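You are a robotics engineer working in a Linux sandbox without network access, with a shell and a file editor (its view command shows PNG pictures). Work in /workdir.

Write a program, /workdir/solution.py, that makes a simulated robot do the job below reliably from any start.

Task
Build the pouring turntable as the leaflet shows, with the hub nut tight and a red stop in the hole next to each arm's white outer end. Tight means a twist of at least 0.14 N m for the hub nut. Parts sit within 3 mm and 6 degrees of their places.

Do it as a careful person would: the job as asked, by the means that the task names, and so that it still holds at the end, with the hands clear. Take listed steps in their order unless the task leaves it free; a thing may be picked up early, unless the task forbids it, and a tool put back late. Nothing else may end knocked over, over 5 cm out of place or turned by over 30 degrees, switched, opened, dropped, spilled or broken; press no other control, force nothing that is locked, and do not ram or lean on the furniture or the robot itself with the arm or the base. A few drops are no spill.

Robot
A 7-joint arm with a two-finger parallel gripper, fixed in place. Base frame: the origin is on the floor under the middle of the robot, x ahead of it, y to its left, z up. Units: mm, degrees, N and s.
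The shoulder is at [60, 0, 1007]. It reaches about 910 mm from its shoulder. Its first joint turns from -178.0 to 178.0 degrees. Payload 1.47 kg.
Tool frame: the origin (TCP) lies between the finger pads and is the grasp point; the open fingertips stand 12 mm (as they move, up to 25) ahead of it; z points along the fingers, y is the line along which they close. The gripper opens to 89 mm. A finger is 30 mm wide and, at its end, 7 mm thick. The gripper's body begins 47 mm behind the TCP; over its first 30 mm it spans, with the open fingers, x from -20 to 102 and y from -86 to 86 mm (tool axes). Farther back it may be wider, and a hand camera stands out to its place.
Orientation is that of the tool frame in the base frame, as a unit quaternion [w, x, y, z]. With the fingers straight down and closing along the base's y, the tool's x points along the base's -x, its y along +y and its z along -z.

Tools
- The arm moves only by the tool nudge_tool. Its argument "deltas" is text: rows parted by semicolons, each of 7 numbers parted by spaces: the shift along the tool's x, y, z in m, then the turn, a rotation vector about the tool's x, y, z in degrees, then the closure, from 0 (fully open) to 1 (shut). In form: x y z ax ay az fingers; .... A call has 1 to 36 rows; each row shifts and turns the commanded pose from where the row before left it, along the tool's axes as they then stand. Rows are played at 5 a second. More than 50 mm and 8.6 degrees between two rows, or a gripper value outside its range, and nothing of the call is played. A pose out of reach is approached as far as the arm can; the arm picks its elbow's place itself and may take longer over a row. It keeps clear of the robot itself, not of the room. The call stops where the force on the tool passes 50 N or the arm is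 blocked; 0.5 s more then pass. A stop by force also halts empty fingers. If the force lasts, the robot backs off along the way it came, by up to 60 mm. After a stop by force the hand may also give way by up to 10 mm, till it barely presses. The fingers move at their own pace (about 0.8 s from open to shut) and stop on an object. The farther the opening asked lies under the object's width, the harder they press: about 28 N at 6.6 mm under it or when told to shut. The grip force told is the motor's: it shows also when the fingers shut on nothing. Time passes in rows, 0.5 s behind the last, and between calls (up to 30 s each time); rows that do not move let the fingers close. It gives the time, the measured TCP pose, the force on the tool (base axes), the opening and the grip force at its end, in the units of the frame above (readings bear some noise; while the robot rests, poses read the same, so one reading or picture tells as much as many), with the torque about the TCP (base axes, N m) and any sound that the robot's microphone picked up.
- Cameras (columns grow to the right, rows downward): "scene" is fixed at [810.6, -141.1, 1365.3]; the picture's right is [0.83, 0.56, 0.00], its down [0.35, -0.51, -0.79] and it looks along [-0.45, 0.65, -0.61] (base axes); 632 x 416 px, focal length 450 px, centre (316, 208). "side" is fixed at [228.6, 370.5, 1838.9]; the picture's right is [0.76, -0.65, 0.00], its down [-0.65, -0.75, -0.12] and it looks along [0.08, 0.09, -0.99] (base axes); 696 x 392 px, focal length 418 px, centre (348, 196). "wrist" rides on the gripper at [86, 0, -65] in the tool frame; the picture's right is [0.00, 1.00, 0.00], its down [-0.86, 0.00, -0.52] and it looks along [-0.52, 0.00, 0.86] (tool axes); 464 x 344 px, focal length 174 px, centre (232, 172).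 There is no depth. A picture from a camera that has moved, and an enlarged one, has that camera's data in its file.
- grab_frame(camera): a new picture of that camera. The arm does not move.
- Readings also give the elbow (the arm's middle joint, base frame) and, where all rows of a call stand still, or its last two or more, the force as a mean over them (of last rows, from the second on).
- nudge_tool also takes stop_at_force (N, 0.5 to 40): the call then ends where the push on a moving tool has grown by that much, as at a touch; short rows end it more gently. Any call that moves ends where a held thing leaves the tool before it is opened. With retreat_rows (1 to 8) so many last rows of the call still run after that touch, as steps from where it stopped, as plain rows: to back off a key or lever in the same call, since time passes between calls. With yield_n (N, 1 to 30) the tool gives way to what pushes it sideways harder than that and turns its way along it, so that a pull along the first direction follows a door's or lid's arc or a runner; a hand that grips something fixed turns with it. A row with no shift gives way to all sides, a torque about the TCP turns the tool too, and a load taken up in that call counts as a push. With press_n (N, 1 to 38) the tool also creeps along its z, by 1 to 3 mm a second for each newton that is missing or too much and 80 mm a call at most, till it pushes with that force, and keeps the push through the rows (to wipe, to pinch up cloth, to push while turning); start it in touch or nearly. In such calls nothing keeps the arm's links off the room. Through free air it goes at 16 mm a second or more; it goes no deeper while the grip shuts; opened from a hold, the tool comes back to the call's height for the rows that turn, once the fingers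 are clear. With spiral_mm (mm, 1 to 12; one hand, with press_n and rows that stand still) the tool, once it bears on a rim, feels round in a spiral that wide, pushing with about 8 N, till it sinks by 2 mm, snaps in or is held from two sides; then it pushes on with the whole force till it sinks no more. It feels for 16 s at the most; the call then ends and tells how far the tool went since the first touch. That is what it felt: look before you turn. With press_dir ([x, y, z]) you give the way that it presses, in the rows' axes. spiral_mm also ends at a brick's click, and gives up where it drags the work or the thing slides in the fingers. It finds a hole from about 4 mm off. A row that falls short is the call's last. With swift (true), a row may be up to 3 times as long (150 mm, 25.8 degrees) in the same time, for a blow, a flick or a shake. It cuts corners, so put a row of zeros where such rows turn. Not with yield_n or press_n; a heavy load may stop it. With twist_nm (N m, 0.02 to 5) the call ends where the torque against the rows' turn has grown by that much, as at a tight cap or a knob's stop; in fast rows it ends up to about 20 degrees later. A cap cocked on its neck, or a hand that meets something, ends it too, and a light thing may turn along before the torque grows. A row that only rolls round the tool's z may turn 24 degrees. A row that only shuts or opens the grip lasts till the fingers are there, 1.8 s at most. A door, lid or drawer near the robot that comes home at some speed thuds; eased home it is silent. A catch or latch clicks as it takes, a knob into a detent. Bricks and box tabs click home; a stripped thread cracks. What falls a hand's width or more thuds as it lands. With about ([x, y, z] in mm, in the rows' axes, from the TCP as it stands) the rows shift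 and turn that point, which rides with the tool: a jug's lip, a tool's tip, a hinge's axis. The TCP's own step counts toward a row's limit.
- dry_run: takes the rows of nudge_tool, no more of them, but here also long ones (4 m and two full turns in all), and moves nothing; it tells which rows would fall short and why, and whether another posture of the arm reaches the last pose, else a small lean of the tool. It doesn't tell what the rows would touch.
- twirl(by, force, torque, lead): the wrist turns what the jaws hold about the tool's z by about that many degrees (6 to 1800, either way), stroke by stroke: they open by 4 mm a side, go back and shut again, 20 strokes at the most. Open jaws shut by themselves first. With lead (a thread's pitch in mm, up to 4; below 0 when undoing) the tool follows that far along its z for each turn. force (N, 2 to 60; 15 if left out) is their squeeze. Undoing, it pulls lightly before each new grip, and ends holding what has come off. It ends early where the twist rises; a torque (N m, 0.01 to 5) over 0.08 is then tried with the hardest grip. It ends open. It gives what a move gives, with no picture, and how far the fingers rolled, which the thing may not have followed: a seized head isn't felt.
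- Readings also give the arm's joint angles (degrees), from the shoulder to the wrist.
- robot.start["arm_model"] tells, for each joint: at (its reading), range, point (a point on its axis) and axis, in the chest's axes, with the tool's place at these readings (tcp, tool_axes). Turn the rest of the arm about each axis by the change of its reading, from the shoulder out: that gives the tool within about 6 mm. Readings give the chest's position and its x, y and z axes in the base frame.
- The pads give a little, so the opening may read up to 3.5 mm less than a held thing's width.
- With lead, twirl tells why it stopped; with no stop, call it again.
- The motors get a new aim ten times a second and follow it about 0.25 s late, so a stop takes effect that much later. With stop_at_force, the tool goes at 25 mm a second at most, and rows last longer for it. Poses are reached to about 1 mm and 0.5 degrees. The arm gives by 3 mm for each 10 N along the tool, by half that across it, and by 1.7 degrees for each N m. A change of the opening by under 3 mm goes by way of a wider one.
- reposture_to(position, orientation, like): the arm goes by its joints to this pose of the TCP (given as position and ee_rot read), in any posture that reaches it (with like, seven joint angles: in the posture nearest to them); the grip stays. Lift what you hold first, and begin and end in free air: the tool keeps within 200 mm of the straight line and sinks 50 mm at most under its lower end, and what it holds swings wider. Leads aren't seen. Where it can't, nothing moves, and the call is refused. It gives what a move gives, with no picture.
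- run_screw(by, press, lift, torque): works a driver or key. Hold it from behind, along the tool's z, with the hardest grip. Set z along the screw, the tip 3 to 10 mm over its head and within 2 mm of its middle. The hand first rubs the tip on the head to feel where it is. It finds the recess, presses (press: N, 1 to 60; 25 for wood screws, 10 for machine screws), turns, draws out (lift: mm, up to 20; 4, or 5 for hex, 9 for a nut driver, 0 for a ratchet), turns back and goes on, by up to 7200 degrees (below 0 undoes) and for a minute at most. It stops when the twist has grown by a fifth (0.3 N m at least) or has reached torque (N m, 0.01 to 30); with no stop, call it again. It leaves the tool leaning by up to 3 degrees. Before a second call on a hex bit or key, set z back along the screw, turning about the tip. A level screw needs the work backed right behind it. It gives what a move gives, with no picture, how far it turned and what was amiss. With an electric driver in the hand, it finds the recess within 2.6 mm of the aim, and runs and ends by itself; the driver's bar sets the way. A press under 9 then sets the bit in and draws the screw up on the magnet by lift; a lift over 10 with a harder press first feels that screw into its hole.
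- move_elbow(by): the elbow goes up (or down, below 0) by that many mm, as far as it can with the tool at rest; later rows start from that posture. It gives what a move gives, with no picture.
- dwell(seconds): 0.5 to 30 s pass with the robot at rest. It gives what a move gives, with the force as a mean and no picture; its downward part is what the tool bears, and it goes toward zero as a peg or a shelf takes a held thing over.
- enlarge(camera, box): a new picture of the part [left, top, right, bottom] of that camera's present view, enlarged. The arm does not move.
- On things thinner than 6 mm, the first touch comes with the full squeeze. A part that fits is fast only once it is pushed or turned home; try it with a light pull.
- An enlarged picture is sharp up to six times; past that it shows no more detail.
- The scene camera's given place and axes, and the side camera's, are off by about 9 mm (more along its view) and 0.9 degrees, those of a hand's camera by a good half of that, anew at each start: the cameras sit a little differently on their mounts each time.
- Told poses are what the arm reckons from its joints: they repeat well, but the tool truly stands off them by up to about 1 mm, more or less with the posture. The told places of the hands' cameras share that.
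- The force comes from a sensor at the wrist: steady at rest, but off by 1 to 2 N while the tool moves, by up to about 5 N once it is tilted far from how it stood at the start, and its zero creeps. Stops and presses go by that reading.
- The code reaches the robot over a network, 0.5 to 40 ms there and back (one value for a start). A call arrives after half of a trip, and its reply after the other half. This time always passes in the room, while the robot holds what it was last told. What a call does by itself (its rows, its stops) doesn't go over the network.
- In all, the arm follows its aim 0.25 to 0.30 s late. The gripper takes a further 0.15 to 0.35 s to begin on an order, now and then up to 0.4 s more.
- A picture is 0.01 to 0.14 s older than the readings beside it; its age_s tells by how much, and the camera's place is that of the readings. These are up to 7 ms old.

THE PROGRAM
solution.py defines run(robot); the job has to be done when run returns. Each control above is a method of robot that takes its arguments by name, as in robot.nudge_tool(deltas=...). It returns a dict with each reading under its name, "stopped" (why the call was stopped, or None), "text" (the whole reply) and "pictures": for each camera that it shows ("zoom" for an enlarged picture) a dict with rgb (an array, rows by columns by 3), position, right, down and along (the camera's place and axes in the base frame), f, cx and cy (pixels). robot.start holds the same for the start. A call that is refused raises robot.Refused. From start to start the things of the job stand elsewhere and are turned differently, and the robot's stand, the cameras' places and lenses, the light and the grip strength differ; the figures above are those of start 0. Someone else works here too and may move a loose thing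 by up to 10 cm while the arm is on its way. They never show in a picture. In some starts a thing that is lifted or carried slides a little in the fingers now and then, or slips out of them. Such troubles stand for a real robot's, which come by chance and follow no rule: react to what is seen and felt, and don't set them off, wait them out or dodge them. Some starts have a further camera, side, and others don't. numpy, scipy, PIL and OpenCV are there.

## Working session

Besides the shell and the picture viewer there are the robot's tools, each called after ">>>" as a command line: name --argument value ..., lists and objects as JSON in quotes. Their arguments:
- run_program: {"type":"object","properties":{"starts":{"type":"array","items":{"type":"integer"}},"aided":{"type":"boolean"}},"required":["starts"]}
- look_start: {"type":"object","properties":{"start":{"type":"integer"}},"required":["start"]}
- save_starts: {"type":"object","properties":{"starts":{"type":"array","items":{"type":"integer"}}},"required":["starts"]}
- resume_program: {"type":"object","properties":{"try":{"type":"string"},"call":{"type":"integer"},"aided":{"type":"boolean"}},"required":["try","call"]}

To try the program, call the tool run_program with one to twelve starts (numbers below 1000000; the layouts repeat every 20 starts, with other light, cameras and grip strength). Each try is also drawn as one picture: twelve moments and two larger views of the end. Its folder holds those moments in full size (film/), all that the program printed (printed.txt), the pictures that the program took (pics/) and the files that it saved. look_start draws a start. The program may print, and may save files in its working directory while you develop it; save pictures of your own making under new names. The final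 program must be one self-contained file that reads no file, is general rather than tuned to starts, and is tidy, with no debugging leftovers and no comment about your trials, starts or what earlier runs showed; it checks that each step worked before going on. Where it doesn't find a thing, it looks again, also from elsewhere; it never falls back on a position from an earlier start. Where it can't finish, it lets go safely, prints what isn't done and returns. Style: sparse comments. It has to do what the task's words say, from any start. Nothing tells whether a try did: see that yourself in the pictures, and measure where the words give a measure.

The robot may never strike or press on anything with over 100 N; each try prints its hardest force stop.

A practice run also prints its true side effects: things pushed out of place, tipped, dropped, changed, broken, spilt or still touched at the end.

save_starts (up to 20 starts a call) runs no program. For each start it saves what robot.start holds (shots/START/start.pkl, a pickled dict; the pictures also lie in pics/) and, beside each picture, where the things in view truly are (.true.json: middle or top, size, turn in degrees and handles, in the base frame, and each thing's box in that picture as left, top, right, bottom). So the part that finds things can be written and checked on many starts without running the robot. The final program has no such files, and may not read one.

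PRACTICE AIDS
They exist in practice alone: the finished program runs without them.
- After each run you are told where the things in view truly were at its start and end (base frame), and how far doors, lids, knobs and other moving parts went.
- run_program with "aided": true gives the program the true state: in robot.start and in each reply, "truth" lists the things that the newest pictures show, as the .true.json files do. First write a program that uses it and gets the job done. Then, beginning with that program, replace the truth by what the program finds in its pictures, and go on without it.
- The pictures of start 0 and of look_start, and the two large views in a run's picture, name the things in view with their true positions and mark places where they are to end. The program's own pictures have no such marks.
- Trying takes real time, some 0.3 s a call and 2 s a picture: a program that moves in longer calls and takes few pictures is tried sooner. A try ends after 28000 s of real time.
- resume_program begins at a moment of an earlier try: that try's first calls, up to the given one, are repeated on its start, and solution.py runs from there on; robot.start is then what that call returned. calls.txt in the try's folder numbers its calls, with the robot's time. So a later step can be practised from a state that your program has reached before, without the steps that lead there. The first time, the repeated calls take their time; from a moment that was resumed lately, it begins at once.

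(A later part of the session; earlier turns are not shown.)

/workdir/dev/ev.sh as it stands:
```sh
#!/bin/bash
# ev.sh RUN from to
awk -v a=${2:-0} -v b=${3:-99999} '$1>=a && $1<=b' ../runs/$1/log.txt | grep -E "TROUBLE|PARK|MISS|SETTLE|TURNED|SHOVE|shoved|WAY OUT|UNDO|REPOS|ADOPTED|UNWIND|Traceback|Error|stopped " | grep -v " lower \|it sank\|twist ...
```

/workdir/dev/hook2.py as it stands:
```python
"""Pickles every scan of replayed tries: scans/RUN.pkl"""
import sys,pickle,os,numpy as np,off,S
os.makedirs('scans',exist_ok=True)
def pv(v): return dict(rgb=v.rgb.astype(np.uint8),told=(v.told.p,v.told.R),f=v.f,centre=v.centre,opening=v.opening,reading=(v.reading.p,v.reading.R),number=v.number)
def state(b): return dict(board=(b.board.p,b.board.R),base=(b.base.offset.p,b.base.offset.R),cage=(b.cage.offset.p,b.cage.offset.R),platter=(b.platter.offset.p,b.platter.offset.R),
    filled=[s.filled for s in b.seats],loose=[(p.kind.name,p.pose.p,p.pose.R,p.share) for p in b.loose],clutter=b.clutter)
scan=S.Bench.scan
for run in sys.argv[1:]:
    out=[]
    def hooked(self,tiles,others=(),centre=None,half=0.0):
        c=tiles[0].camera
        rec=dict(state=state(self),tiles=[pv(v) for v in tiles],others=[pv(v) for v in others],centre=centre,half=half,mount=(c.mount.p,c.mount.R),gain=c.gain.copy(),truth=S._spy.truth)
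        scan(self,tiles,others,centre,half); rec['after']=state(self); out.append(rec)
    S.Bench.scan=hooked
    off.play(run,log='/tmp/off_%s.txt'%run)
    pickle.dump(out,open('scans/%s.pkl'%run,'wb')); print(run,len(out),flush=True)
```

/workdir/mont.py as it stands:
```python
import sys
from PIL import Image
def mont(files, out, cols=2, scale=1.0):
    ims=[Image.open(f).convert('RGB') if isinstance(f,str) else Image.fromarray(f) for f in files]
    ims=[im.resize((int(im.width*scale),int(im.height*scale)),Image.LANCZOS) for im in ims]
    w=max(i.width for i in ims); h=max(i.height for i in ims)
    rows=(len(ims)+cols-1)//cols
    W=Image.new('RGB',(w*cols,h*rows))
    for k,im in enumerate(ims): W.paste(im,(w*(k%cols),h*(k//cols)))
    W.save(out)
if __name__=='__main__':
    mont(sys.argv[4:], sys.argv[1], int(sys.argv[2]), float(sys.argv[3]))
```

>>> run_program --starts '[25,26,29,31,32,33,35,37]' --aided true

```text
start 25: the program ran to its end; ended at 613 s after 407 calls; force stops 0; side effects: none; picture: runs/024_start25/film.png
truly, at the start (base frame, mm): ball cage middle [644.0, 373.0, 749.0], turned 34.0 degrees; steel ball middle [568.0, 268.0, 750.0], turned 85.0 degrees; steel ball middle [298.0, 383.0, 750.0], turned -131.0 degrees; steel ball middle [532.0, 554.0, 750.0], turned -45.0 degrees; steel ball middle [380.0, 269.0, 739.0], turned 84.0 degrees; steel ball middle [237.0, 547.0, 750.0], turned -132.0 degrees; steel ball middle [563.0, 391.0, 750.0], turned -124.0 degrees; turntable platter middle [213.0, 819.0, 756.0], turned -36.0 degrees; turntable arm middle [-21.0, 740.0, 748.0], turned 33.0 degrees; canvas stop middle [213.0, 617.0, 758.0], turned -43.0 degrees; turntable arm middle [59.0, 712.0, 748.0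], turned 45.0 degrees; canvas stop middle [170.0, 511.0, 758.0], turned 163.0 degrees; turntable arm middle [82.0, 652.0, 748.0], turned -154.0 degrees; canvas stop middle [254.0, 509.0, 758.0], turned -114.0 degrees; turntable arm middle [141.0, 630.0, 748.0], turned 45.0 degrees; canvas stop middle [243.0, 412.0, 747.0], turned -17.0 degrees
truly, at the end (base frame, mm): ball cage middle [354.0, 595.0, 769.0], turned 85.0 degrees; steel ball middle [409.0, 555.0, 770.0], turned 116.0 degrees; steel ball middle [298.0, 634.0, 770.0], turned -123.0 degrees; steel ball middle [415.0, 623.0, 770.0], turned -25.0 degrees; steel ball middle [360.0, 662.0, 770.0], turned 103.0 degrees; steel ball middle [292.0, 567.0, 770.0], turned -102.0 degrees; steel ball middle [347.0, 527.0, 770.0], turned -35.0 degrees; turntable platter middle [354.0, 594.0, 795.0], turned -2.0 degrees; turntable arm middle [-21.0, 740.0, 748.0], turned 33.0 degrees; canvas stop middle [213.0, 617.0, 758.0], turned -43.0 degrees; turntable arm middle [59.0, 712.0, 748.0], turned 45.0 degrees; canvas stop middle [170.0, 511.0, 758.0], turned 163.0 degrees; turntable arm middle [82.0, 652.0, 748.0], turned -154.0 degrees; canvas stop middle [254.0, 509.0, 758.0], turned -114.0 degrees; turntable arm middle [141.0, 630.0, 748.0], turned 45.0 degrees; canvas stop middle [243.0, 412.0, 747.0], turned -17.0 degrees
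Not done: the hub nut has moved. Still to be fitted: hub nut, arm, arm, arm, arm, stop, stop, stop, stop.

start 26: the program ran to its end; ended at 1095 s after 588 calls; force stops 0; side effects: none; picture: runs/024_start26/film.png
truly, at the start (base frame, mm): ball cage middle [713.0, 427.0, 749.0], turned -69.0 degrees; steel ball middle [691.0, 273.0, 750.0], turned -101.0 degrees; steel ball middle [428.0, 426.0, 750.0], turned 149.0 degrees; steel ball middle [681.0, 162.0, 750.0], turned -111.0 degrees; steel ball middle [400.0, 320.0, 739.0], turned -4.0 degrees; steel ball middle [738.0, 243.0, 750.0], turned -89.0 degrees; steel ball middle [502.0, 289.0, 750.0], turned -136.0 degrees; turntable platter middle [328.0, 765.0, 756.0], turned -46.0 degrees; turntable arm middle [159.0, 682.0, 748.0], turned 45.0 degrees; canvas stop middle [267.0, 461.0, 747.0], turned -12.0 degrees; turntable arm middle [200.0, 641.0, 748.0], turned 45.0 degrees; canvas stop middle [365.0, 419.0, 758.0], turned -114.0 degrees; turntable arm middle [241.0, 600.0, 748.0], turned 45.0 degrees; canvas stop middle [343.0, 375.0, 747.0], turned -33.0 degrees; turntable arm middle [282.0, 559.0, 748.0], turned 45.0 degrees; canvas stop middle [426.0, 369.0, 760.0], turned -45.0 degrees
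truly, at the end (base frame, mm): ball cage middle [497.0, 518.0, 769.0], turned -66.0 degrees; steel ball middle [565.0, 512.0, 770.0], turned -93.0 degrees; steel ball middle [457.0, 463.0, 770.0], turned 155.0 degrees; steel ball middle [470.0, 581.0, 770.0], turned -52.0 degrees; steel ball middle [525.0, 456.0, 770.0], turned -58.0 degrees; steel ball middle [430.0, 525.0, 770.0], turned -119.0 degrees; turntable platter middle [498.0, 519.0, 795.0], turned -2.0 degrees; turntable arm middle [415.0, 522.0, 795.0], turned 178.0 degrees; canvas stop middle [621.0, 515.0, 807.0], turned 32.0 degrees; turntable arm middle [581.0, 516.0, 795.0], turned -1.0 degrees; canvas stop middle [502.0, 642.0, 807.0], turned -20.0 degrees; turntable arm middle [495.0, 436.0, 795.0], turned -91.0 degrees; canvas stop middle [375.0, 524.0, 807.0], turned -18.0 degrees; turntable arm middle [501.0, 602.0, 795.0], turned 89.0 degrees; canvas stop middle [495.0, 397.0, 807.0], turned -52.0 degrees; hub nut middle [498.0, 519.0, 820.0], turned -41.0 degrees

start 29: the program ran to its end; ended at 1365 s after 811 calls; force stops 0; side effects: none; picture: runs/024_start29/film.png
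truly, at the start (base frame, mm): ball cage middle [605.0, 272.0, 749.0], turned -45.0 degrees; steel ball middle [533.0, 93.0, 750.0], turned -21.0 degrees; steel ball middle [281.0, 235.0, 739.0], turned -14.0 degrees; steel ball middle [440.0, 267.0, 750.0], turned 108.0 degrees; steel ball middle [559.0, 156.0, 750.0], turned 6.0 degrees; steel ball middle [389.0, 132.0, 739.0], turned -15.0 degrees; steel ball middle [560.0, 431.0, 750.0], turned 166.0 degrees; turntable platter middle [233.0, 636.0, 756.0], turned -45.0 degrees; turntable arm middle [20.0, 604.0, 748.0], turned 77.0 degrees; canvas stop middle [278.0, 516.0, 758.0], turned 142.0 degrees; turntable arm middle [94.0, 535.0, 748.0], turned 45.0 degrees; canvas stop middle [247.0, 385.0, 758.0], turned 28.0 degrees; turntable arm middle [110.0, 470.0, 748.0], turned -129.0 degrees; canvas stop middle [297.0, 337.0, 749.0], turned -97.0 degrees; turntable arm middle [176.0, 453.0, 748.0], turned 45.0 degrees; canvas stop middle [337.0, 293.0, 758.0], turned 120.0 degrees
truly, at the end (base frame, mm): ball cage middle [389.0, 417.0, 769.0], turned -15.0 degrees; steel ball middle [324.0, 435.0, 770.0], turned 20.0 degrees; steel ball middle [437.0, 465.0, 770.0], turned -5.0 degrees; steel ball middle [340.0, 370.0, 770.0], turned 127.0 degrees; steel ball middle [371.0, 482.0, 770.0], turned 45.0 degrees; steel ball middle [405.0, 351.0, 770.0], turned -15.0 degrees; steel ball middle [454.0, 399.0, 770.0], turned -65.0 degrees; turntable platter middle [389.0, 417.0, 795.0], turned -90.0 degrees; turntable arm middle [389.0, 500.0, 795.0], turned 91.0 degrees; canvas stop middle [278.0, 516.0, 758.0], turned 142.0 degrees; turntable arm middle [473.0, 417.0, 795.0], turned 0.0 degrees; canvas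 stop middle [247.0, 385.0, 758.0], turned 28.0 degrees; turntable arm middle [306.0, 416.0, 795.0], turned -179.0 degrees; canvas stop middle [522.0, 275.0, 749.0], turned -150.0 degrees; turntable arm middle [275.0, 465.0, 748.0], turned 34.0 degrees; canvas stop middle [336.0, 293.0, 758.0], turned 120.0 degrees
Not done: there is no progress. Still to be fitted: arm, stop, stop, stop, stop.

start 31: the program ran to its end; ended at 1203 s after 647 calls; force stops 0; side effects: none; picture: runs/024_start31/film.png
truly, at the start (base frame, mm): ball cage middle [566.0, 356.0, 749.0], turned 62.0 degrees; steel ball middle [399.0, 186.0, 750.0], turned -178.0 degrees; steel ball middle [488.0, 120.0, 750.0], turned -167.0 degrees; steel ball middle [271.0, 252.0, 739.0], turned 50.0 degrees; steel ball middle [503.0, 228.0, 750.0], turned -132.0 degrees; steel ball middle [472.0, 467.0, 750.0], turned 36.0 degrees; steel ball middle [521.0, 187.0, 750.0], turned 91.0 degrees; turntable platter middle [168.0, 740.0, 756.0], turned 139.0 degrees; turntable arm middle [-84.0, 647.0, 748.0], turned 111.0 degrees; canvas stop middle [57.0, 451.0, 747.0], turned -22.0 degrees; turntable arm middle [23.0, 606.0, 748.0], turned 45.0 degrees; canvas stop middle [156.0, 510.0, 749.0], turned -58.0 degrees; turntable arm middle [64.0, 565.0, 748.0], turned 45.0 degrees; canvas stop middle [211.0, 419.0, 758.0], turned -152.0 degrees; turntable arm middle [105.0, 524.0, 748.0], turned 45.0 degrees; canvas stop middle [187.0, 314.0, 747.0], turned 4.0 degrees
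truly, at the end (base frame, mm): ball cage middle [317.0, 487.0, 769.0], turned 104.0 degrees; steel ball middle [382.0, 468.0, 770.0], turned -129.0 degrees; steel ball middle [365.0, 534.0, 770.0], turned 71.0 degrees; steel ball middle [251.0, 505.0, 770.0], turned -90.0 degrees; steel ball middle [334.0, 421.0, 770.0], turned 114.0 degrees; turntable platter middle [317.0, 486.0, 795.0], turned 89.0 degrees; turntable arm middle [199.0, 491.0, 779.0], turned 178.0 degrees; canvas stop middle [57.0, 451.0, 747.0], turned -22.0 degrees; turntable arm middle [319.0, 569.0, 795.0], turned 89.0 degrees; canvas stop middle [70.0, 671.0, 749.0], turned 118.0 degrees; turntable arm middle [400.0, 485.0, 795.0], turned -1.0 degrees; canvas stop middle [211.0, 419.0, 758.0], turned -152.0 degrees; turntable arm middle [168.0, 492.0, 776.0], turned 179.0 degrees; canvas stop middle [187.0, 314.0, 747.0], turned 4.0 degrees; hub nut middle [316.0, 486.0, 820.0], turned 102.0 degrees; turntable parts board middle [304.0, 474.0, 742.0], turned -45.0 degrees
Not done: the arm is no longer there. Still to be fitted: arm, arm, stop, stop, stop, stop.

start 32: the program ran to its end; ended at 966 s after 513 calls; force stops 0; side effects: none; picture: runs/024_start32/film.png
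truly, at the start (base frame, mm): ball cage middle [655.0, 368.0, 749.0], turned 21.0 degrees; steel ball middle [457.0, 249.0, 750.0], turned -157.0 degrees; steel ball middle [524.0, 168.0, 750.0], turned 154.0 degrees; steel ball middle [506.0, 321.0, 750.0], turned 122.0 degrees; steel ball middle [246.0, 342.0, 739.0], turned -30.0 degrees; steel ball middle [388.0, 381.0, 750.0], turned -141.0 degrees; steel ball middle [582.0, 223.0, 750.0], turned -10.0 degrees; turntable platter middle [198.0, 743.0, 756.0], turned -45.0 degrees; turntable arm middle [-32.0, 684.0, 748.0], turned 166.0 degrees; canvas stop middle [137.0, 437.0, 747.0], turned 78.0 degrees; turntable arm middle [59.0, 641.0, 748.0], turned 45.0 degrees; canvas stop middle [187.0, 387.0, 747.0], turned -120.0 degrees; turntable arm middle [100.0, 600.0, 748.0], turned 45.0 degrees; canvas stop middle [257.0, 380.0, 754.0], turned -131.0 degrees; turntable arm middle [135.0, 520.0, 748.0], turned 44.0 degrees; canvas stop middle [314.0, 364.0, 758.0], turned 54.0 degrees
truly, at the end (base frame, mm): ball cage middle [353.0, 523.0, 769.0], turned 85.0 degrees; steel ball middle [291.0, 496.0, 770.0], turned -126.0 degrees; steel ball middle [409.0, 484.0, 770.0], turned -165.0 degrees; steel ball middle [298.0, 563.0, 770.0], turned 151.0 degrees; steel ball middle [414.0, 553.0, 770.0], turned -30.0 degrees; steel ball middle [359.0, 591.0, 770.0], turned -121.0 degrees; steel ball middle [347.0, 455.0, 770.0], turned 20.0 degrees; turntable platter middle [353.0, 523.0, 795.0], turned -10.0 degrees; turntable arm middle [271.0, 537.0, 795.0], turned 171.0 degrees; canvas stop middle [474.0, 502.0, 807.0], turned 79.0 degrees; turntable arm middle [367.0, 605.0, 795.0], turned 80.0 degrees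; canvas stop middle [231.0, 543.0, 807.0], turned -97.0 degrees; turntable arm middle [435.0, 509.0, 795.0], turned -10.0 degrees; canvas stop middle [333.0, 402.0, 807.0], turned 30.0 degrees; turntable arm middle [339.0, 442.0, 795.0], turned -100.0 degrees; canvas stop middle [375.0, 644.0, 807.0], turned -58.0 degrees

start 33: the program ran to its end; ended at 939 s after 498 calls; force stops 0; side effects: none; picture: runs/024_start33/film.png
truly, at the start (base frame, mm): ball cage middle [617.0, 369.0, 749.0], turned -5.0 degrees; steel ball middle [393.0, 198.0, 739.0], turned -137.0 degrees; steel ball middle [548.0, 209.0, 750.0], turned -47.0 degrees; steel ball middle [570.0, 95.0, 750.0], turned 92.0 degrees; steel ball middle [538.0, 134.0, 750.0], turned 69.0 degrees; steel ball middle [648.0, 209.0, 750.0], turned -157.0 degrees; steel ball middle [426.0, 297.0, 750.0], turned 126.0 degrees; turntable platter middle [233.0, 707.0, 756.0], turned -45.0 degrees; turntable arm middle [-23.0, 684.0, 748.0], turned 39.0 degrees; canvas stop middle [277.0, 570.0, 758.0], turned -51.0 degrees; turntable arm middle [83.0, 596.0, 748.0], turned -137.0 degrees; canvas stop middle [242.0, 412.0, 760.0], turned -45.0 degrees; turntable arm middle [135.0, 565.0, 748.0], turned 45.0 degrees; canvas stop middle [286.0, 409.0, 758.0], turned 59.0 degrees; turntable arm middle [176.0, 524.0, 748.0], turned 45.0 degrees; canvas stop middle [292.0, 322.0, 758.0], turned -41.0 degrees
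truly, at the end (base frame, mm): ball cage middle [389.0, 488.0, 769.0], turned 35.0 degrees; turntable platter middle [389.0, 489.0, 795.0], turned -91.0 degrees; turntable arm middle [388.0, 406.0, 795.0], turned -91.0 degrees; canvas stop middle [511.0, 487.0, 807.0], turned -65.0 degrees; turntable arm middle [306.0, 490.0, 795.0], turned 180.0 degrees; canvas stop middle [267.0, 490.0, 807.0], turned -59.0 degrees; turntable arm middle [472.0, 488.0, 795.0], turned -1.0 degrees; canvas stop middle [391.0, 612.0, 807.0], turned 31.0 degrees; turntable arm middle [390.0, 572.0, 795.0], turned 89.0 degrees; canvas stop middle [387.0, 366.0, 807.0], turned -34.0 degrees; hub nut middle [389.0, 488.0, 820.0], turned -66.0 degrees; turntable base middle [389.0, 488.0, 781.0], turned -45.0 degrees; turntable parts board middle [375.0, 474.0, 742.0], turned -45.0 degrees; turntable leaflet middle [598.0, 760.0, 863.0], turned -49.0 degrees

start 35: the program ran to its end; ended at 1374 s after 877 calls; force stops 0; side effects: none; picture: runs/024_start35/film.png
truly, at the start (base frame, mm): ball cage middle [712.0, 313.0, 749.0], turned 119.0 degrees; steel ball middle [558.0, 93.0, 739.0], turned 141.0 degrees; steel ball middle [634.0, 225.0, 750.0], turned -142.0 degrees; steel ball middle [639.0, 485.0, 750.0], turned -64.0 degrees; steel ball middle [530.0, 359.0, 750.0], turned 109.0 degrees; steel ball middle [547.0, 167.0, 750.0], turned -168.0 degrees; steel ball middle [499.0, 158.0, 739.0], turned -4.0 degrees; turntable platter middle [254.0, 757.0, 756.0], turned -41.0 degrees; turntable arm middle [55.0, 716.0, 747.0], turned -51.0 degrees; canvas stop middle [237.0, 419.0, 747.0], turned -160.0 degrees; turntable arm middle [119.0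, 599.0, 748.0], turned 27.0 degrees; canvas stop middle [318.0, 465.0, 758.0], turned 77.0 degrees; turntable arm middle [206.0, 565.0, 748.0], turned 45.0 degrees; canvas stop middle [372.0, 397.0, 758.0], turned -94.0 degrees; turntable arm middle [210.0, 506.0, 748.0], turned 45.0 degrees; canvas stop middle [364.0, 346.0, 754.0], turned -1.0 degrees
truly, at the end (base frame, mm): ball cage middle [460.0, 488.0, 769.0], turned 124.0 degrees; steel ball middle [498.0, 432.0, 770.0], turned 140.0 degrees; steel ball middle [430.0, 427.0, 770.0], turned -124.0 degrees; steel ball middle [527.0, 493.0, 770.0], turned -27.0 degrees; steel ball middle [422.0, 544.0, 770.0], turned 129.0 degrees; steel ball middle [391.0, 484.0, 770.0], turned -129.0 degrees; steel ball middle [489.0, 550.0, 770.0], turned 4.0 degrees; turntable platter middle [459.0, 488.0, 795.0], turned -1.0 degrees; turntable arm middle [376.0, 490.0, 795.0], turned 179.0 degrees; canvas stop middle [583.0, 485.0, 807.0], turned -109.0 degrees; turntable arm middle [457.0, 405.0, 795.0], turned -92.0 degrees; canvas stop middle [480.0, 455.0, 796.0], turned -153.0 degrees; turntable arm middle [543.0, 486.0, 795.0], turned -2.0 degrees; canvas stop middle [462.0, 611.0, 807.0], turned 160.0 degrees; turntable arm middle [461.0, 571.0, 795.0], turned 89.0 degrees; canvas stop middle [336.0, 490.0, 807.0], turned 83.0 degrees
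Not done: there is no progress. Still to be fitted: stop.

start 37: the program ran to its end; ended at 1072 s after 543 calls; force stops 0; side effects: none; picture: runs/024_start37/film.png
truly, at the start (base frame, mm): ball cage middle [691.0, 312.0, 749.0], turned -80.0 degrees; steel ball middle [510.0, 141.0, 750.0], turned -2.0 degrees; steel ball middle [479.0, 104.0, 739.0], turned -98.0 degrees; steel ball middle [547.0, 521.0, 750.0], turned 75.0 degrees; steel ball middle [453.0, 217.0, 750.0], turned 85.0 degrees; steel ball middle [612.0, 153.0, 750.0], turned -62.0 degrees; steel ball middle [497.0, 394.0, 750.0], turned -122.0 degrees; turntable platter middle [200.0, 747.0, 756.0], turned -44.0 degrees; turntable arm middle [53.0, 647.0, 748.0], turned 45.0 degrees; canvas stop middle [191.0, 475.0, 758.0], turned -118.0 degrees; turntable arm middle [94.0, 606.0, 748.0], turned 45.0 degrees; canvas stop middle [264.0, 444.0, 758.0], turned 28.0 degrees; turntable arm middle [135.0, 565.0, 748.0], turned 45.0 degrees; canvas stop middle [324.0, 377.0, 758.0], turned 126.0 degrees; turntable arm middle [176.0, 524.0, 748.0], turned 45.0 degrees; canvas stop middle [315.0, 265.0, 747.0], turned 150.0 degrees
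truly, at the end (base frame, mm): ball cage middle [389.0, 487.0, 769.0], turned -61.0 degrees; steel ball middle [354.0, 429.0, 770.0], turned 42.0 degrees; steel ball middle [424.0, 545.0, 770.0], turned -88.0 degrees; steel ball middle [422.0, 427.0, 770.0], turned -64.0 degrees; steel ball middle [322.0, 488.0, 770.0], turned 119.0 degrees; steel ball middle [457.0, 486.0, 770.0], turned -31.0 degrees; steel ball middle [357.0, 547.0, 770.0], turned -106.0 degrees; turntable platter middle [389.0, 488.0, 795.0], turned -1.0 degrees; turntable arm middle [390.0, 572.0, 795.0], turned 89.0 degrees; canvas stop middle [387.0, 366.0, 807.0], turned 170.0 degrees; turntable arm middle [472.0, 487.0, 795.0], turned -2.0 degrees; canvas stop middle [265.0, 491.0, 807.0], turned 36.0 degrees; turntable arm middle [388.0, 406.0, 795.0], turned -90.0 degrees; canvas stop middle [391.0, 611.0, 807.0], turned 140.0 degrees; turntable arm middle [305.0, 490.0, 795.0], turned 179.0 degrees; canvas stop middle [512.0, 486.0, 807.0], turned 121.0 degrees
```

```bash
cd /workdir/dev; (python hook2.py 024_start25 024_start29 024_start31 024_start35 > /tmp/hook024.log 2>&1 &); for r in 25 29 31 35; do echo == $r; ./ev.sh 024_start$r | grep -v "stopped nudge_tool INJ" | cut -c1-70; done; tail -1 /tmp/after_stop.txt
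```

```text
== 25
 34   45 T INJECTED at row 5: left the tool
197  298 T INJECTED at row 4: left the tool
244  391 T INJECTED at row 4: left the tool
267  429 T the hub nut is no longer there
279  450 PARK [531.6 255.4 773.3] 30.00 90.00
299  483 T the hub nut has moved
        x3
329  526 T the hub nut is no longer there
        x2
403  612 T the hub nut has moved
== 29
186  282 PARK [521.8 274.8 774.7] 0.00 90.00
187  285 T INJECTED at row 1: left the tool
204  308 PARK [523.7 270.7 773.2] 0.00 90.00
281  622 T INJECTED at row 9: left the tool
330  711 T INJECTED at row 5: left the tool
359  758 T INJECTED at row 4: left the tool
431  873 T the grip missed the arm
        x8
== 31
190  274 T INJECTED at row 0: left the tool
248  534 T INJECTED at row 12: left the tool
278  587 T INJECTED at row 4: left the tool
309  658 T INJECTED at row 5: left the tool
345  718 MISS
        x6
376  745 T the arm does not go into its seat
376  745 PARK [226.9 590.5 776.1] 7.49 1.01
449  868 MISS
        x6
480  895 T the arm does not go into its seat
480  895 PARK [227.1 590.4 777. ] 8.61 0.53
525  973 T the platter is not where it was
534 1001 SETTLE [ 0.6  0.7 -3.1]
551 1036 T the arm is no longer there
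        x2
586 1102 T the arm has moved
590 1107 T the arm is no longer there
        x3
637 1189 T the arm has moved
642 1197 T the arm is no longer there
== 35
232  507 T INJECTED at row 3: left the tool
261  554 T INJECTED at row 1: left the tool
310  632 T INJECTED at row 5: left the tool
362  724 MISS
430  838 T INJECTED at row 9: left the tool
452  869 T there is no grasp on the stop
        x10
1320 things 99 faults 506 s
```

```bash
cd /workdir; ls; ls dev; cat /tmp/hook024.log | tail; ps aux | grep -E "hook2|ev.py" | head
```

```text
dev
mont.py
pics
runs
shots
solution.py
start0
S.py
S013.py
S014.py
S015.py
S016.py
S017.py
S019.py
S023.py
S024.py
Snew.py
cal.pkl
cal0.py
cl.py
crop.py
e1.py
e2.py
e3.py
e4.py
ed.py
ev.py
ev.sh
geo.py
geo2.py
hook.py
hook2.py
j.sh
judge.py
lg.sh
lib0.py
mk.sh
off.py
p0_head.py
p1_arm.py
p2_view.py
p3_fit.py
p4_parts.py
p5_scene.py
p6_job.py
prep.py
replay.py
scans
show.py
spy.py
strip.py
t.py
t10.py
t11.py
t12.py
t13.py
t14.py
t15.py
t16.py
t2.py
t3.py
t4.py
t5.py
t6.py
t7.py
t8.py
t9.py
tl.py
tr.py
trk.py
vis0.py
agent     9063  0.0  0.0   4320  2652 ?        S    02:33   0:00 grep -E hook2|ev.py
```

```bash
cd /workdir/dev; wc -l p*.py spy.py; cat p0_head.py p1_arm.py
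```

```text
  106 p0_head.py
  183 p1_arm.py
  109 p2_view.py
  177 p3_fit.py
  346 p4_parts.py
  368 p5_scene.py
  514 p6_job.py
   11 prep.py
   84 spy.py
 1898 total
"""Builds the pouring turntable, guided by the wrist camera. Units: mm, degrees, N."""
from contextlib import suppress
from functools import cached_property
from itertools import product

import cv2
import numpy as np
from scipy.ndimage import gaussian_filter1d
from scipy.spatial import cKDTree
from scipy.spatial.transform import Rotation

X, Y, Z = np.eye(3)


class Trouble(Exception):
    """A step did not work out."""


def norm(v):
    return np.linalg.norm(v, axis=-1)


def unit(v):
    return v / np.maximum(norm(v), 1e-9)[..., None]


def dot(a, b):
    return (a * b).sum(-1)


def rot(degrees):
    return cv2.Rodrigues(np.radians(np.asarray(degrees, float)))[0]


def rotvec(R):
    return Rotation.from_matrix(R).as_rotvec(degrees=True)


def heading(v):
    return np.degrees(np.arctan2(v[..., 1], v[..., 0]))


def level(yaw):
    return rot(yaw * Z)[:, 0]


def wrap(angle, period=360):
    return (angle + period / 2) % period - period / 2


def between(a, b):
    return np.degrees(np.arctan2(norm(np.cross(a, b)), dot(a, b)))


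def swing(a, b):
    """The shortest turn that takes direction a to b."""
    axis = np.cross(a, b)
    if norm(axis) < 1e-9:
        axis = np.cross(a, X if abs(a[0]) < 0.9 else Y)
    return rot(unit(axis) * between(a, b))


class Pose:
    """A place and an orientation, or an array of them."""

    def __init__(self, p, R=np.eye(3)):
        self.p, self.R = np.array(p, float), R

    @staticmethod
    def stack(poses):
        return Pose([pose.p for pose in poses], np.array([pose.R for pose in poses]))

    def __getitem__(self, index):
        return Pose(self.p[index], self.R[index])

    def __matmul__(self, other):
        return Pose(self.p + dot(self.R, other.p[..., None, :]), self.R @ other.R)

    def __call__(self, points):
        return points @ self.R.swapaxes(-1, -2) + (self.p if self.p.ndim == 1 else self.p[..., None, :])

    def __add__(self, shift):
        return Pose(self.p + shift, self.R)

    @property
    def inv(self):
        back = self.R.swapaxes(-1, -2)
        return Pose(-dot(back, self.p[..., None, :]), back)

    @property
    def flat(self):
        return Pose(self.p.reshape(-1, 3), self.R.reshape(-1, 3, 3))

    @property
    def axis(self):
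        return self.R[..., 2]


def turned_about(point, R):
    return Pose(point - R @ point, R)


def alike(a, b, distance, angle):
    return norm(a.p - b.p) < distance and norm(rotvec(a.R.T @ b.R)) < angle


# ---------------------------------------------------------------- the arm

SHOULDER = np.array([60.0, 0.0, 1007.0])
UPPER_ARM, FOREARM, FOREARM_BEND, WRIST_SIDE, WRIST_BACK = 297.7, 351.2, 12.75, 76.0, 247.0
STRETCH = 641.0
MAX_OPENING = 89.0
SHORT = "out of reach"
CAMERA = Pose([86.3, 0.0, -64.8], np.array([[0, -0.856, -0.517], [1, 0, 0], [0, -0.517, 0.856]]))


def bearing(p):
    return heading(p - SHOULDER)


def tool_turn(yaw, tilt=0.0):
    """Fingers down with the camera towards yaw, then tilted to point that way."""
    return rot(yaw * Z) @ rot(-tilt * Y) @ np.diag([1.0, -1.0, -1.0])


def fingertip(opening):
    return np.sqrt(55 ** 2 - (opening / 2 - 9) ** 2) - 30.0


def hand_boxes(opening):
    """The hand as boxes (low corner, high corner) in the tool frame, with y mirrored."""
    w, tip = opening / 2, fingertip(opening)
    return np.array([
        [[-15.5, w, tip - 11], [15.5, w + 7, tip]],
        [[-15.5, w, tip - 38], [15.5, w + 13, tip - 11]],
        [[-19, max(0, w - 10), -47], [19, w + 18, tip - 38]],
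        [[-8, w, -47], [8, w + 32, tip - 44]],
        [[-8, w, -80], [8, w + 52, tip - 58]],
        [[-30, 0, -100], [30, 54, -47]],
        [[-58, 0, -125], [-30, 20, -82]],
        [[73, 0, -104], [113, 22, -67]],
        [[-40, 0, -290], [75, 54, -100]]])


def corners(low, high):
    """The corners of a box of the hand and of its mirror image."""
    return np.array(list(product(*zip([low[0], -high[1], low[2]], high))))


def posture(tool):
    """Shoulder-to-wrist distance and the last three joint angles, with the elbow up."""
    z, back = tool.axis, tool.p - WRIST_BACK * tool.axis - SHOULDER
    fore = unit(back)
    for _ in range(5):
        side = unit(fore - dot(fore, z)[..., None] * z)
        wrist = back - WRIST_SIDE * side
        reach, out = norm(wrist), unit(wrist * [1, 1, 0])
        bend = np.arccos(np.clip((FOREARM ** 2 + reach ** 2 - UPPER_ARM ** 2) / (2 * FOREARM * reach), -1, 1))
        pitch = (np.arcsin(wrist[..., 2] / reach) - bend - np.radians(FOREARM_BEND))[..., None]
        fore = np.cos(pitch) * out + np.sin(pitch) * Z
    under = np.sin(pitch) * out - np.cos(pitch) * Z
    roll = np.degrees(np.arctan2(dot(z, np.cross(fore, under)), dot(z, under)))
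    return reach, roll, between(fore, z), -heading((side[..., None] * tool.R).sum(-2))


def strain(tool):
    """0 for an easy pose, 1 and more for one that the arm should not be asked for."""
    reach, roll, bend, twist = posture(tool)
    return np.max([0 * reach, (reach - STRETCH + 20) / 20, (abs(roll) - 60) / 45, (30 - bend) / 15,
                   (bend - 120) / 35, (abs(twist) - 120) / 50], 0)


def pulled_in(tool):
    for _ in range(4):
        excess = posture(tool)[0] - STRETCH
        if excess > 0:
            tool = tool + -(excess + 0.5) * level(bearing(tool.p))
    return tool


def raised(tool, height):
    return tool + max(0, height - tool.p[2]) * Z


def line(start, goal, step=45.0):
    turn = rotvec(start.R.T @ goal.R)
    n = int(max(norm(goal.p - start.p) / step, norm(turn) / 8)) + 1
    return [Pose(start.p + (goal.p - start.p) * t, start.R @ rot(turn * t)) for t in np.arange(1, n + 1) / n]


class Arm:
    """Moves the tool; every move is reckoned from the measured pose."""

    def __init__(self, robot):
        self.robot, self.closure = robot, 0.0
        self.read(robot.start)

    def read(self, reply):
        w, x, y, z = reply["ee_rot"]
        self.tool = Pose(reply["position"], Rotation.from_quat([x, y, z, w]).as_matrix())
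        self.force = np.array(reply["contact_force"], float)
        self.opening, self.joints = reply["opening"], np.array(reply["joint angles"], float)
        return reply

    def play(self, poses, rest=0, **options):
        """Plays one row for each pose and tells why that was cut short, if it was."""
        poses = [self.tool, *poses]
        poses += poses[-1:] * rest
        steps = [a.inv @ b for a, b in zip(poses, poses[1:])]
        rows = [" ".join("%.6f" % v for v in (*step.p / 1000, *rotvec(step.R), self.closure)) for step in steps]
        for k in range(0, len(rows), 36):
            reply = self.read(self.robot.nudge_tool(deltas=";".join(rows[k:k + 36]), **options))
            if reply["stopped"] or SHORT in reply["text"]:
                return reply["stopped"] or SHORT
        return None

    def move(self, goal, step=45.0, rest=1, **options):
        return self.play(line(self.tool, goal, step), rest, **options)

    def sweep(self, goal, bend, step):
        """Rows along a bent line to goal that turn the hand the way its last joint allows."""
        def parts(pose):
            yaw = heading((swing(pose.axis, -Z) @ pose.R)[:, 0])
            return rotvec(tool_turn(yaw).T @ pose.R), wrap(yaw - bearing(pose.p))

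        start = self.tool
        (lean0, yaw0), (lean1, yaw1) = parts(start), parts(goal)
        yaw0 = wrap(yaw0 + self.joints[6]) - self.joints[6]
        twist = posture(goal)[3]
        yaw1 = wrap(yaw1 + twist) - twist

        def pose_at(t):
            p = start.p + (goal.p - start.p) * t
            return Pose(p, tool_turn(bearing(p) + yaw0 + (yaw1 - yaw0) * t) @ rot(lean0 + (lean1 - lean0) * t))

        turn = np.hypot(bearing(goal.p) - bearing(start.p) + yaw1 - yaw0, norm(lean1 - lean0))
        n = int(max(norm(goal.p - start.p) / step, turn / 7)) + 1
        way = [start, *(pulled_in(bend(pose_at(t))) for t in np.linspace(0, 1, n + 1)), goal]
        return [pose for a, b in zip(way, way[1:]) if not alike(a, b, 0.01, 0.01) for pose in line(a, b, step + 9)]

    def motion(self, joints):
        """How the tool is moved by taking the joints from their first readings to these."""
        model, motion = self.robot.start["arm_model"], Pose(0 * Z)
        for point, axis, turn in zip(model["point"], model["axis"], joints - model["at"]):
            motion = motion @ turned_about(np.add(point, self.robot.start["chest position"]), rot(turn * np.array(axis)))
        return motion

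    def unwind(self):
        """Rises, and leads the joints back to an easy posture."""
        self.move(pulled_in(raised(self.tool, SHOULDER[2] - 40)))
        easy = np.array([bearing(self.tool.p), -15, 0, 120, 0, 45, 0])
        for _ in range(12):
            turns = easy - self.joints
            turns[4:] *= abs(turns[1:4:2]).max() < 40
            if abs(turns[4:]).max() < 15 and abs(turns).max() < 40:
                break
            turns *= min(1, 45 / abs(turns).max())
            first = self.motion(self.joints).inv @ self.tool
            way = [self.motion(self.joints + turns * t) @ first for t in np.linspace(0, 1, 10)]
            self.play([pose for a, b in zip(way, way[1:]) for pose in line(a, b)], rest=1)
            self.read(self.robot.move_elbow(by=200))
            note("UNWIND", self.joints, self.tool.p)

    def keep_posture(self):
        """Brings the elbow back up and the wrist back round; astray, they cost the arm its reach."""
        if abs(self.joints[2]) > 15:
            self.read(self.robot.move_elbow(by=200))
        if abs(self.joints[[0, 2, 4]]).max() > 125 or self.joints[5] < 0:
            self.unwind()

    def travel(self, goal, bend, step):
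        """Goes to goal on the way that bend makes of the straight one."""
        for _ in range(3):
            self.keep_posture()
            stopped = self.play(self.sweep(goal, bend, step), rest=2)
            if not stopped and not alike(self.tool, goal, 2.5, 1.2):
                stopped = self.move(goal, rest=2)
            if stopped != SHORT:
                break
        return stopped

    def set_opening(self, opening):
        self.closure = float(np.clip(1 - opening / MAX_OPENING, 0, 1))

    def grip(self, opening):
        self.set_opening(opening)
        self.play([], rest=2)
```

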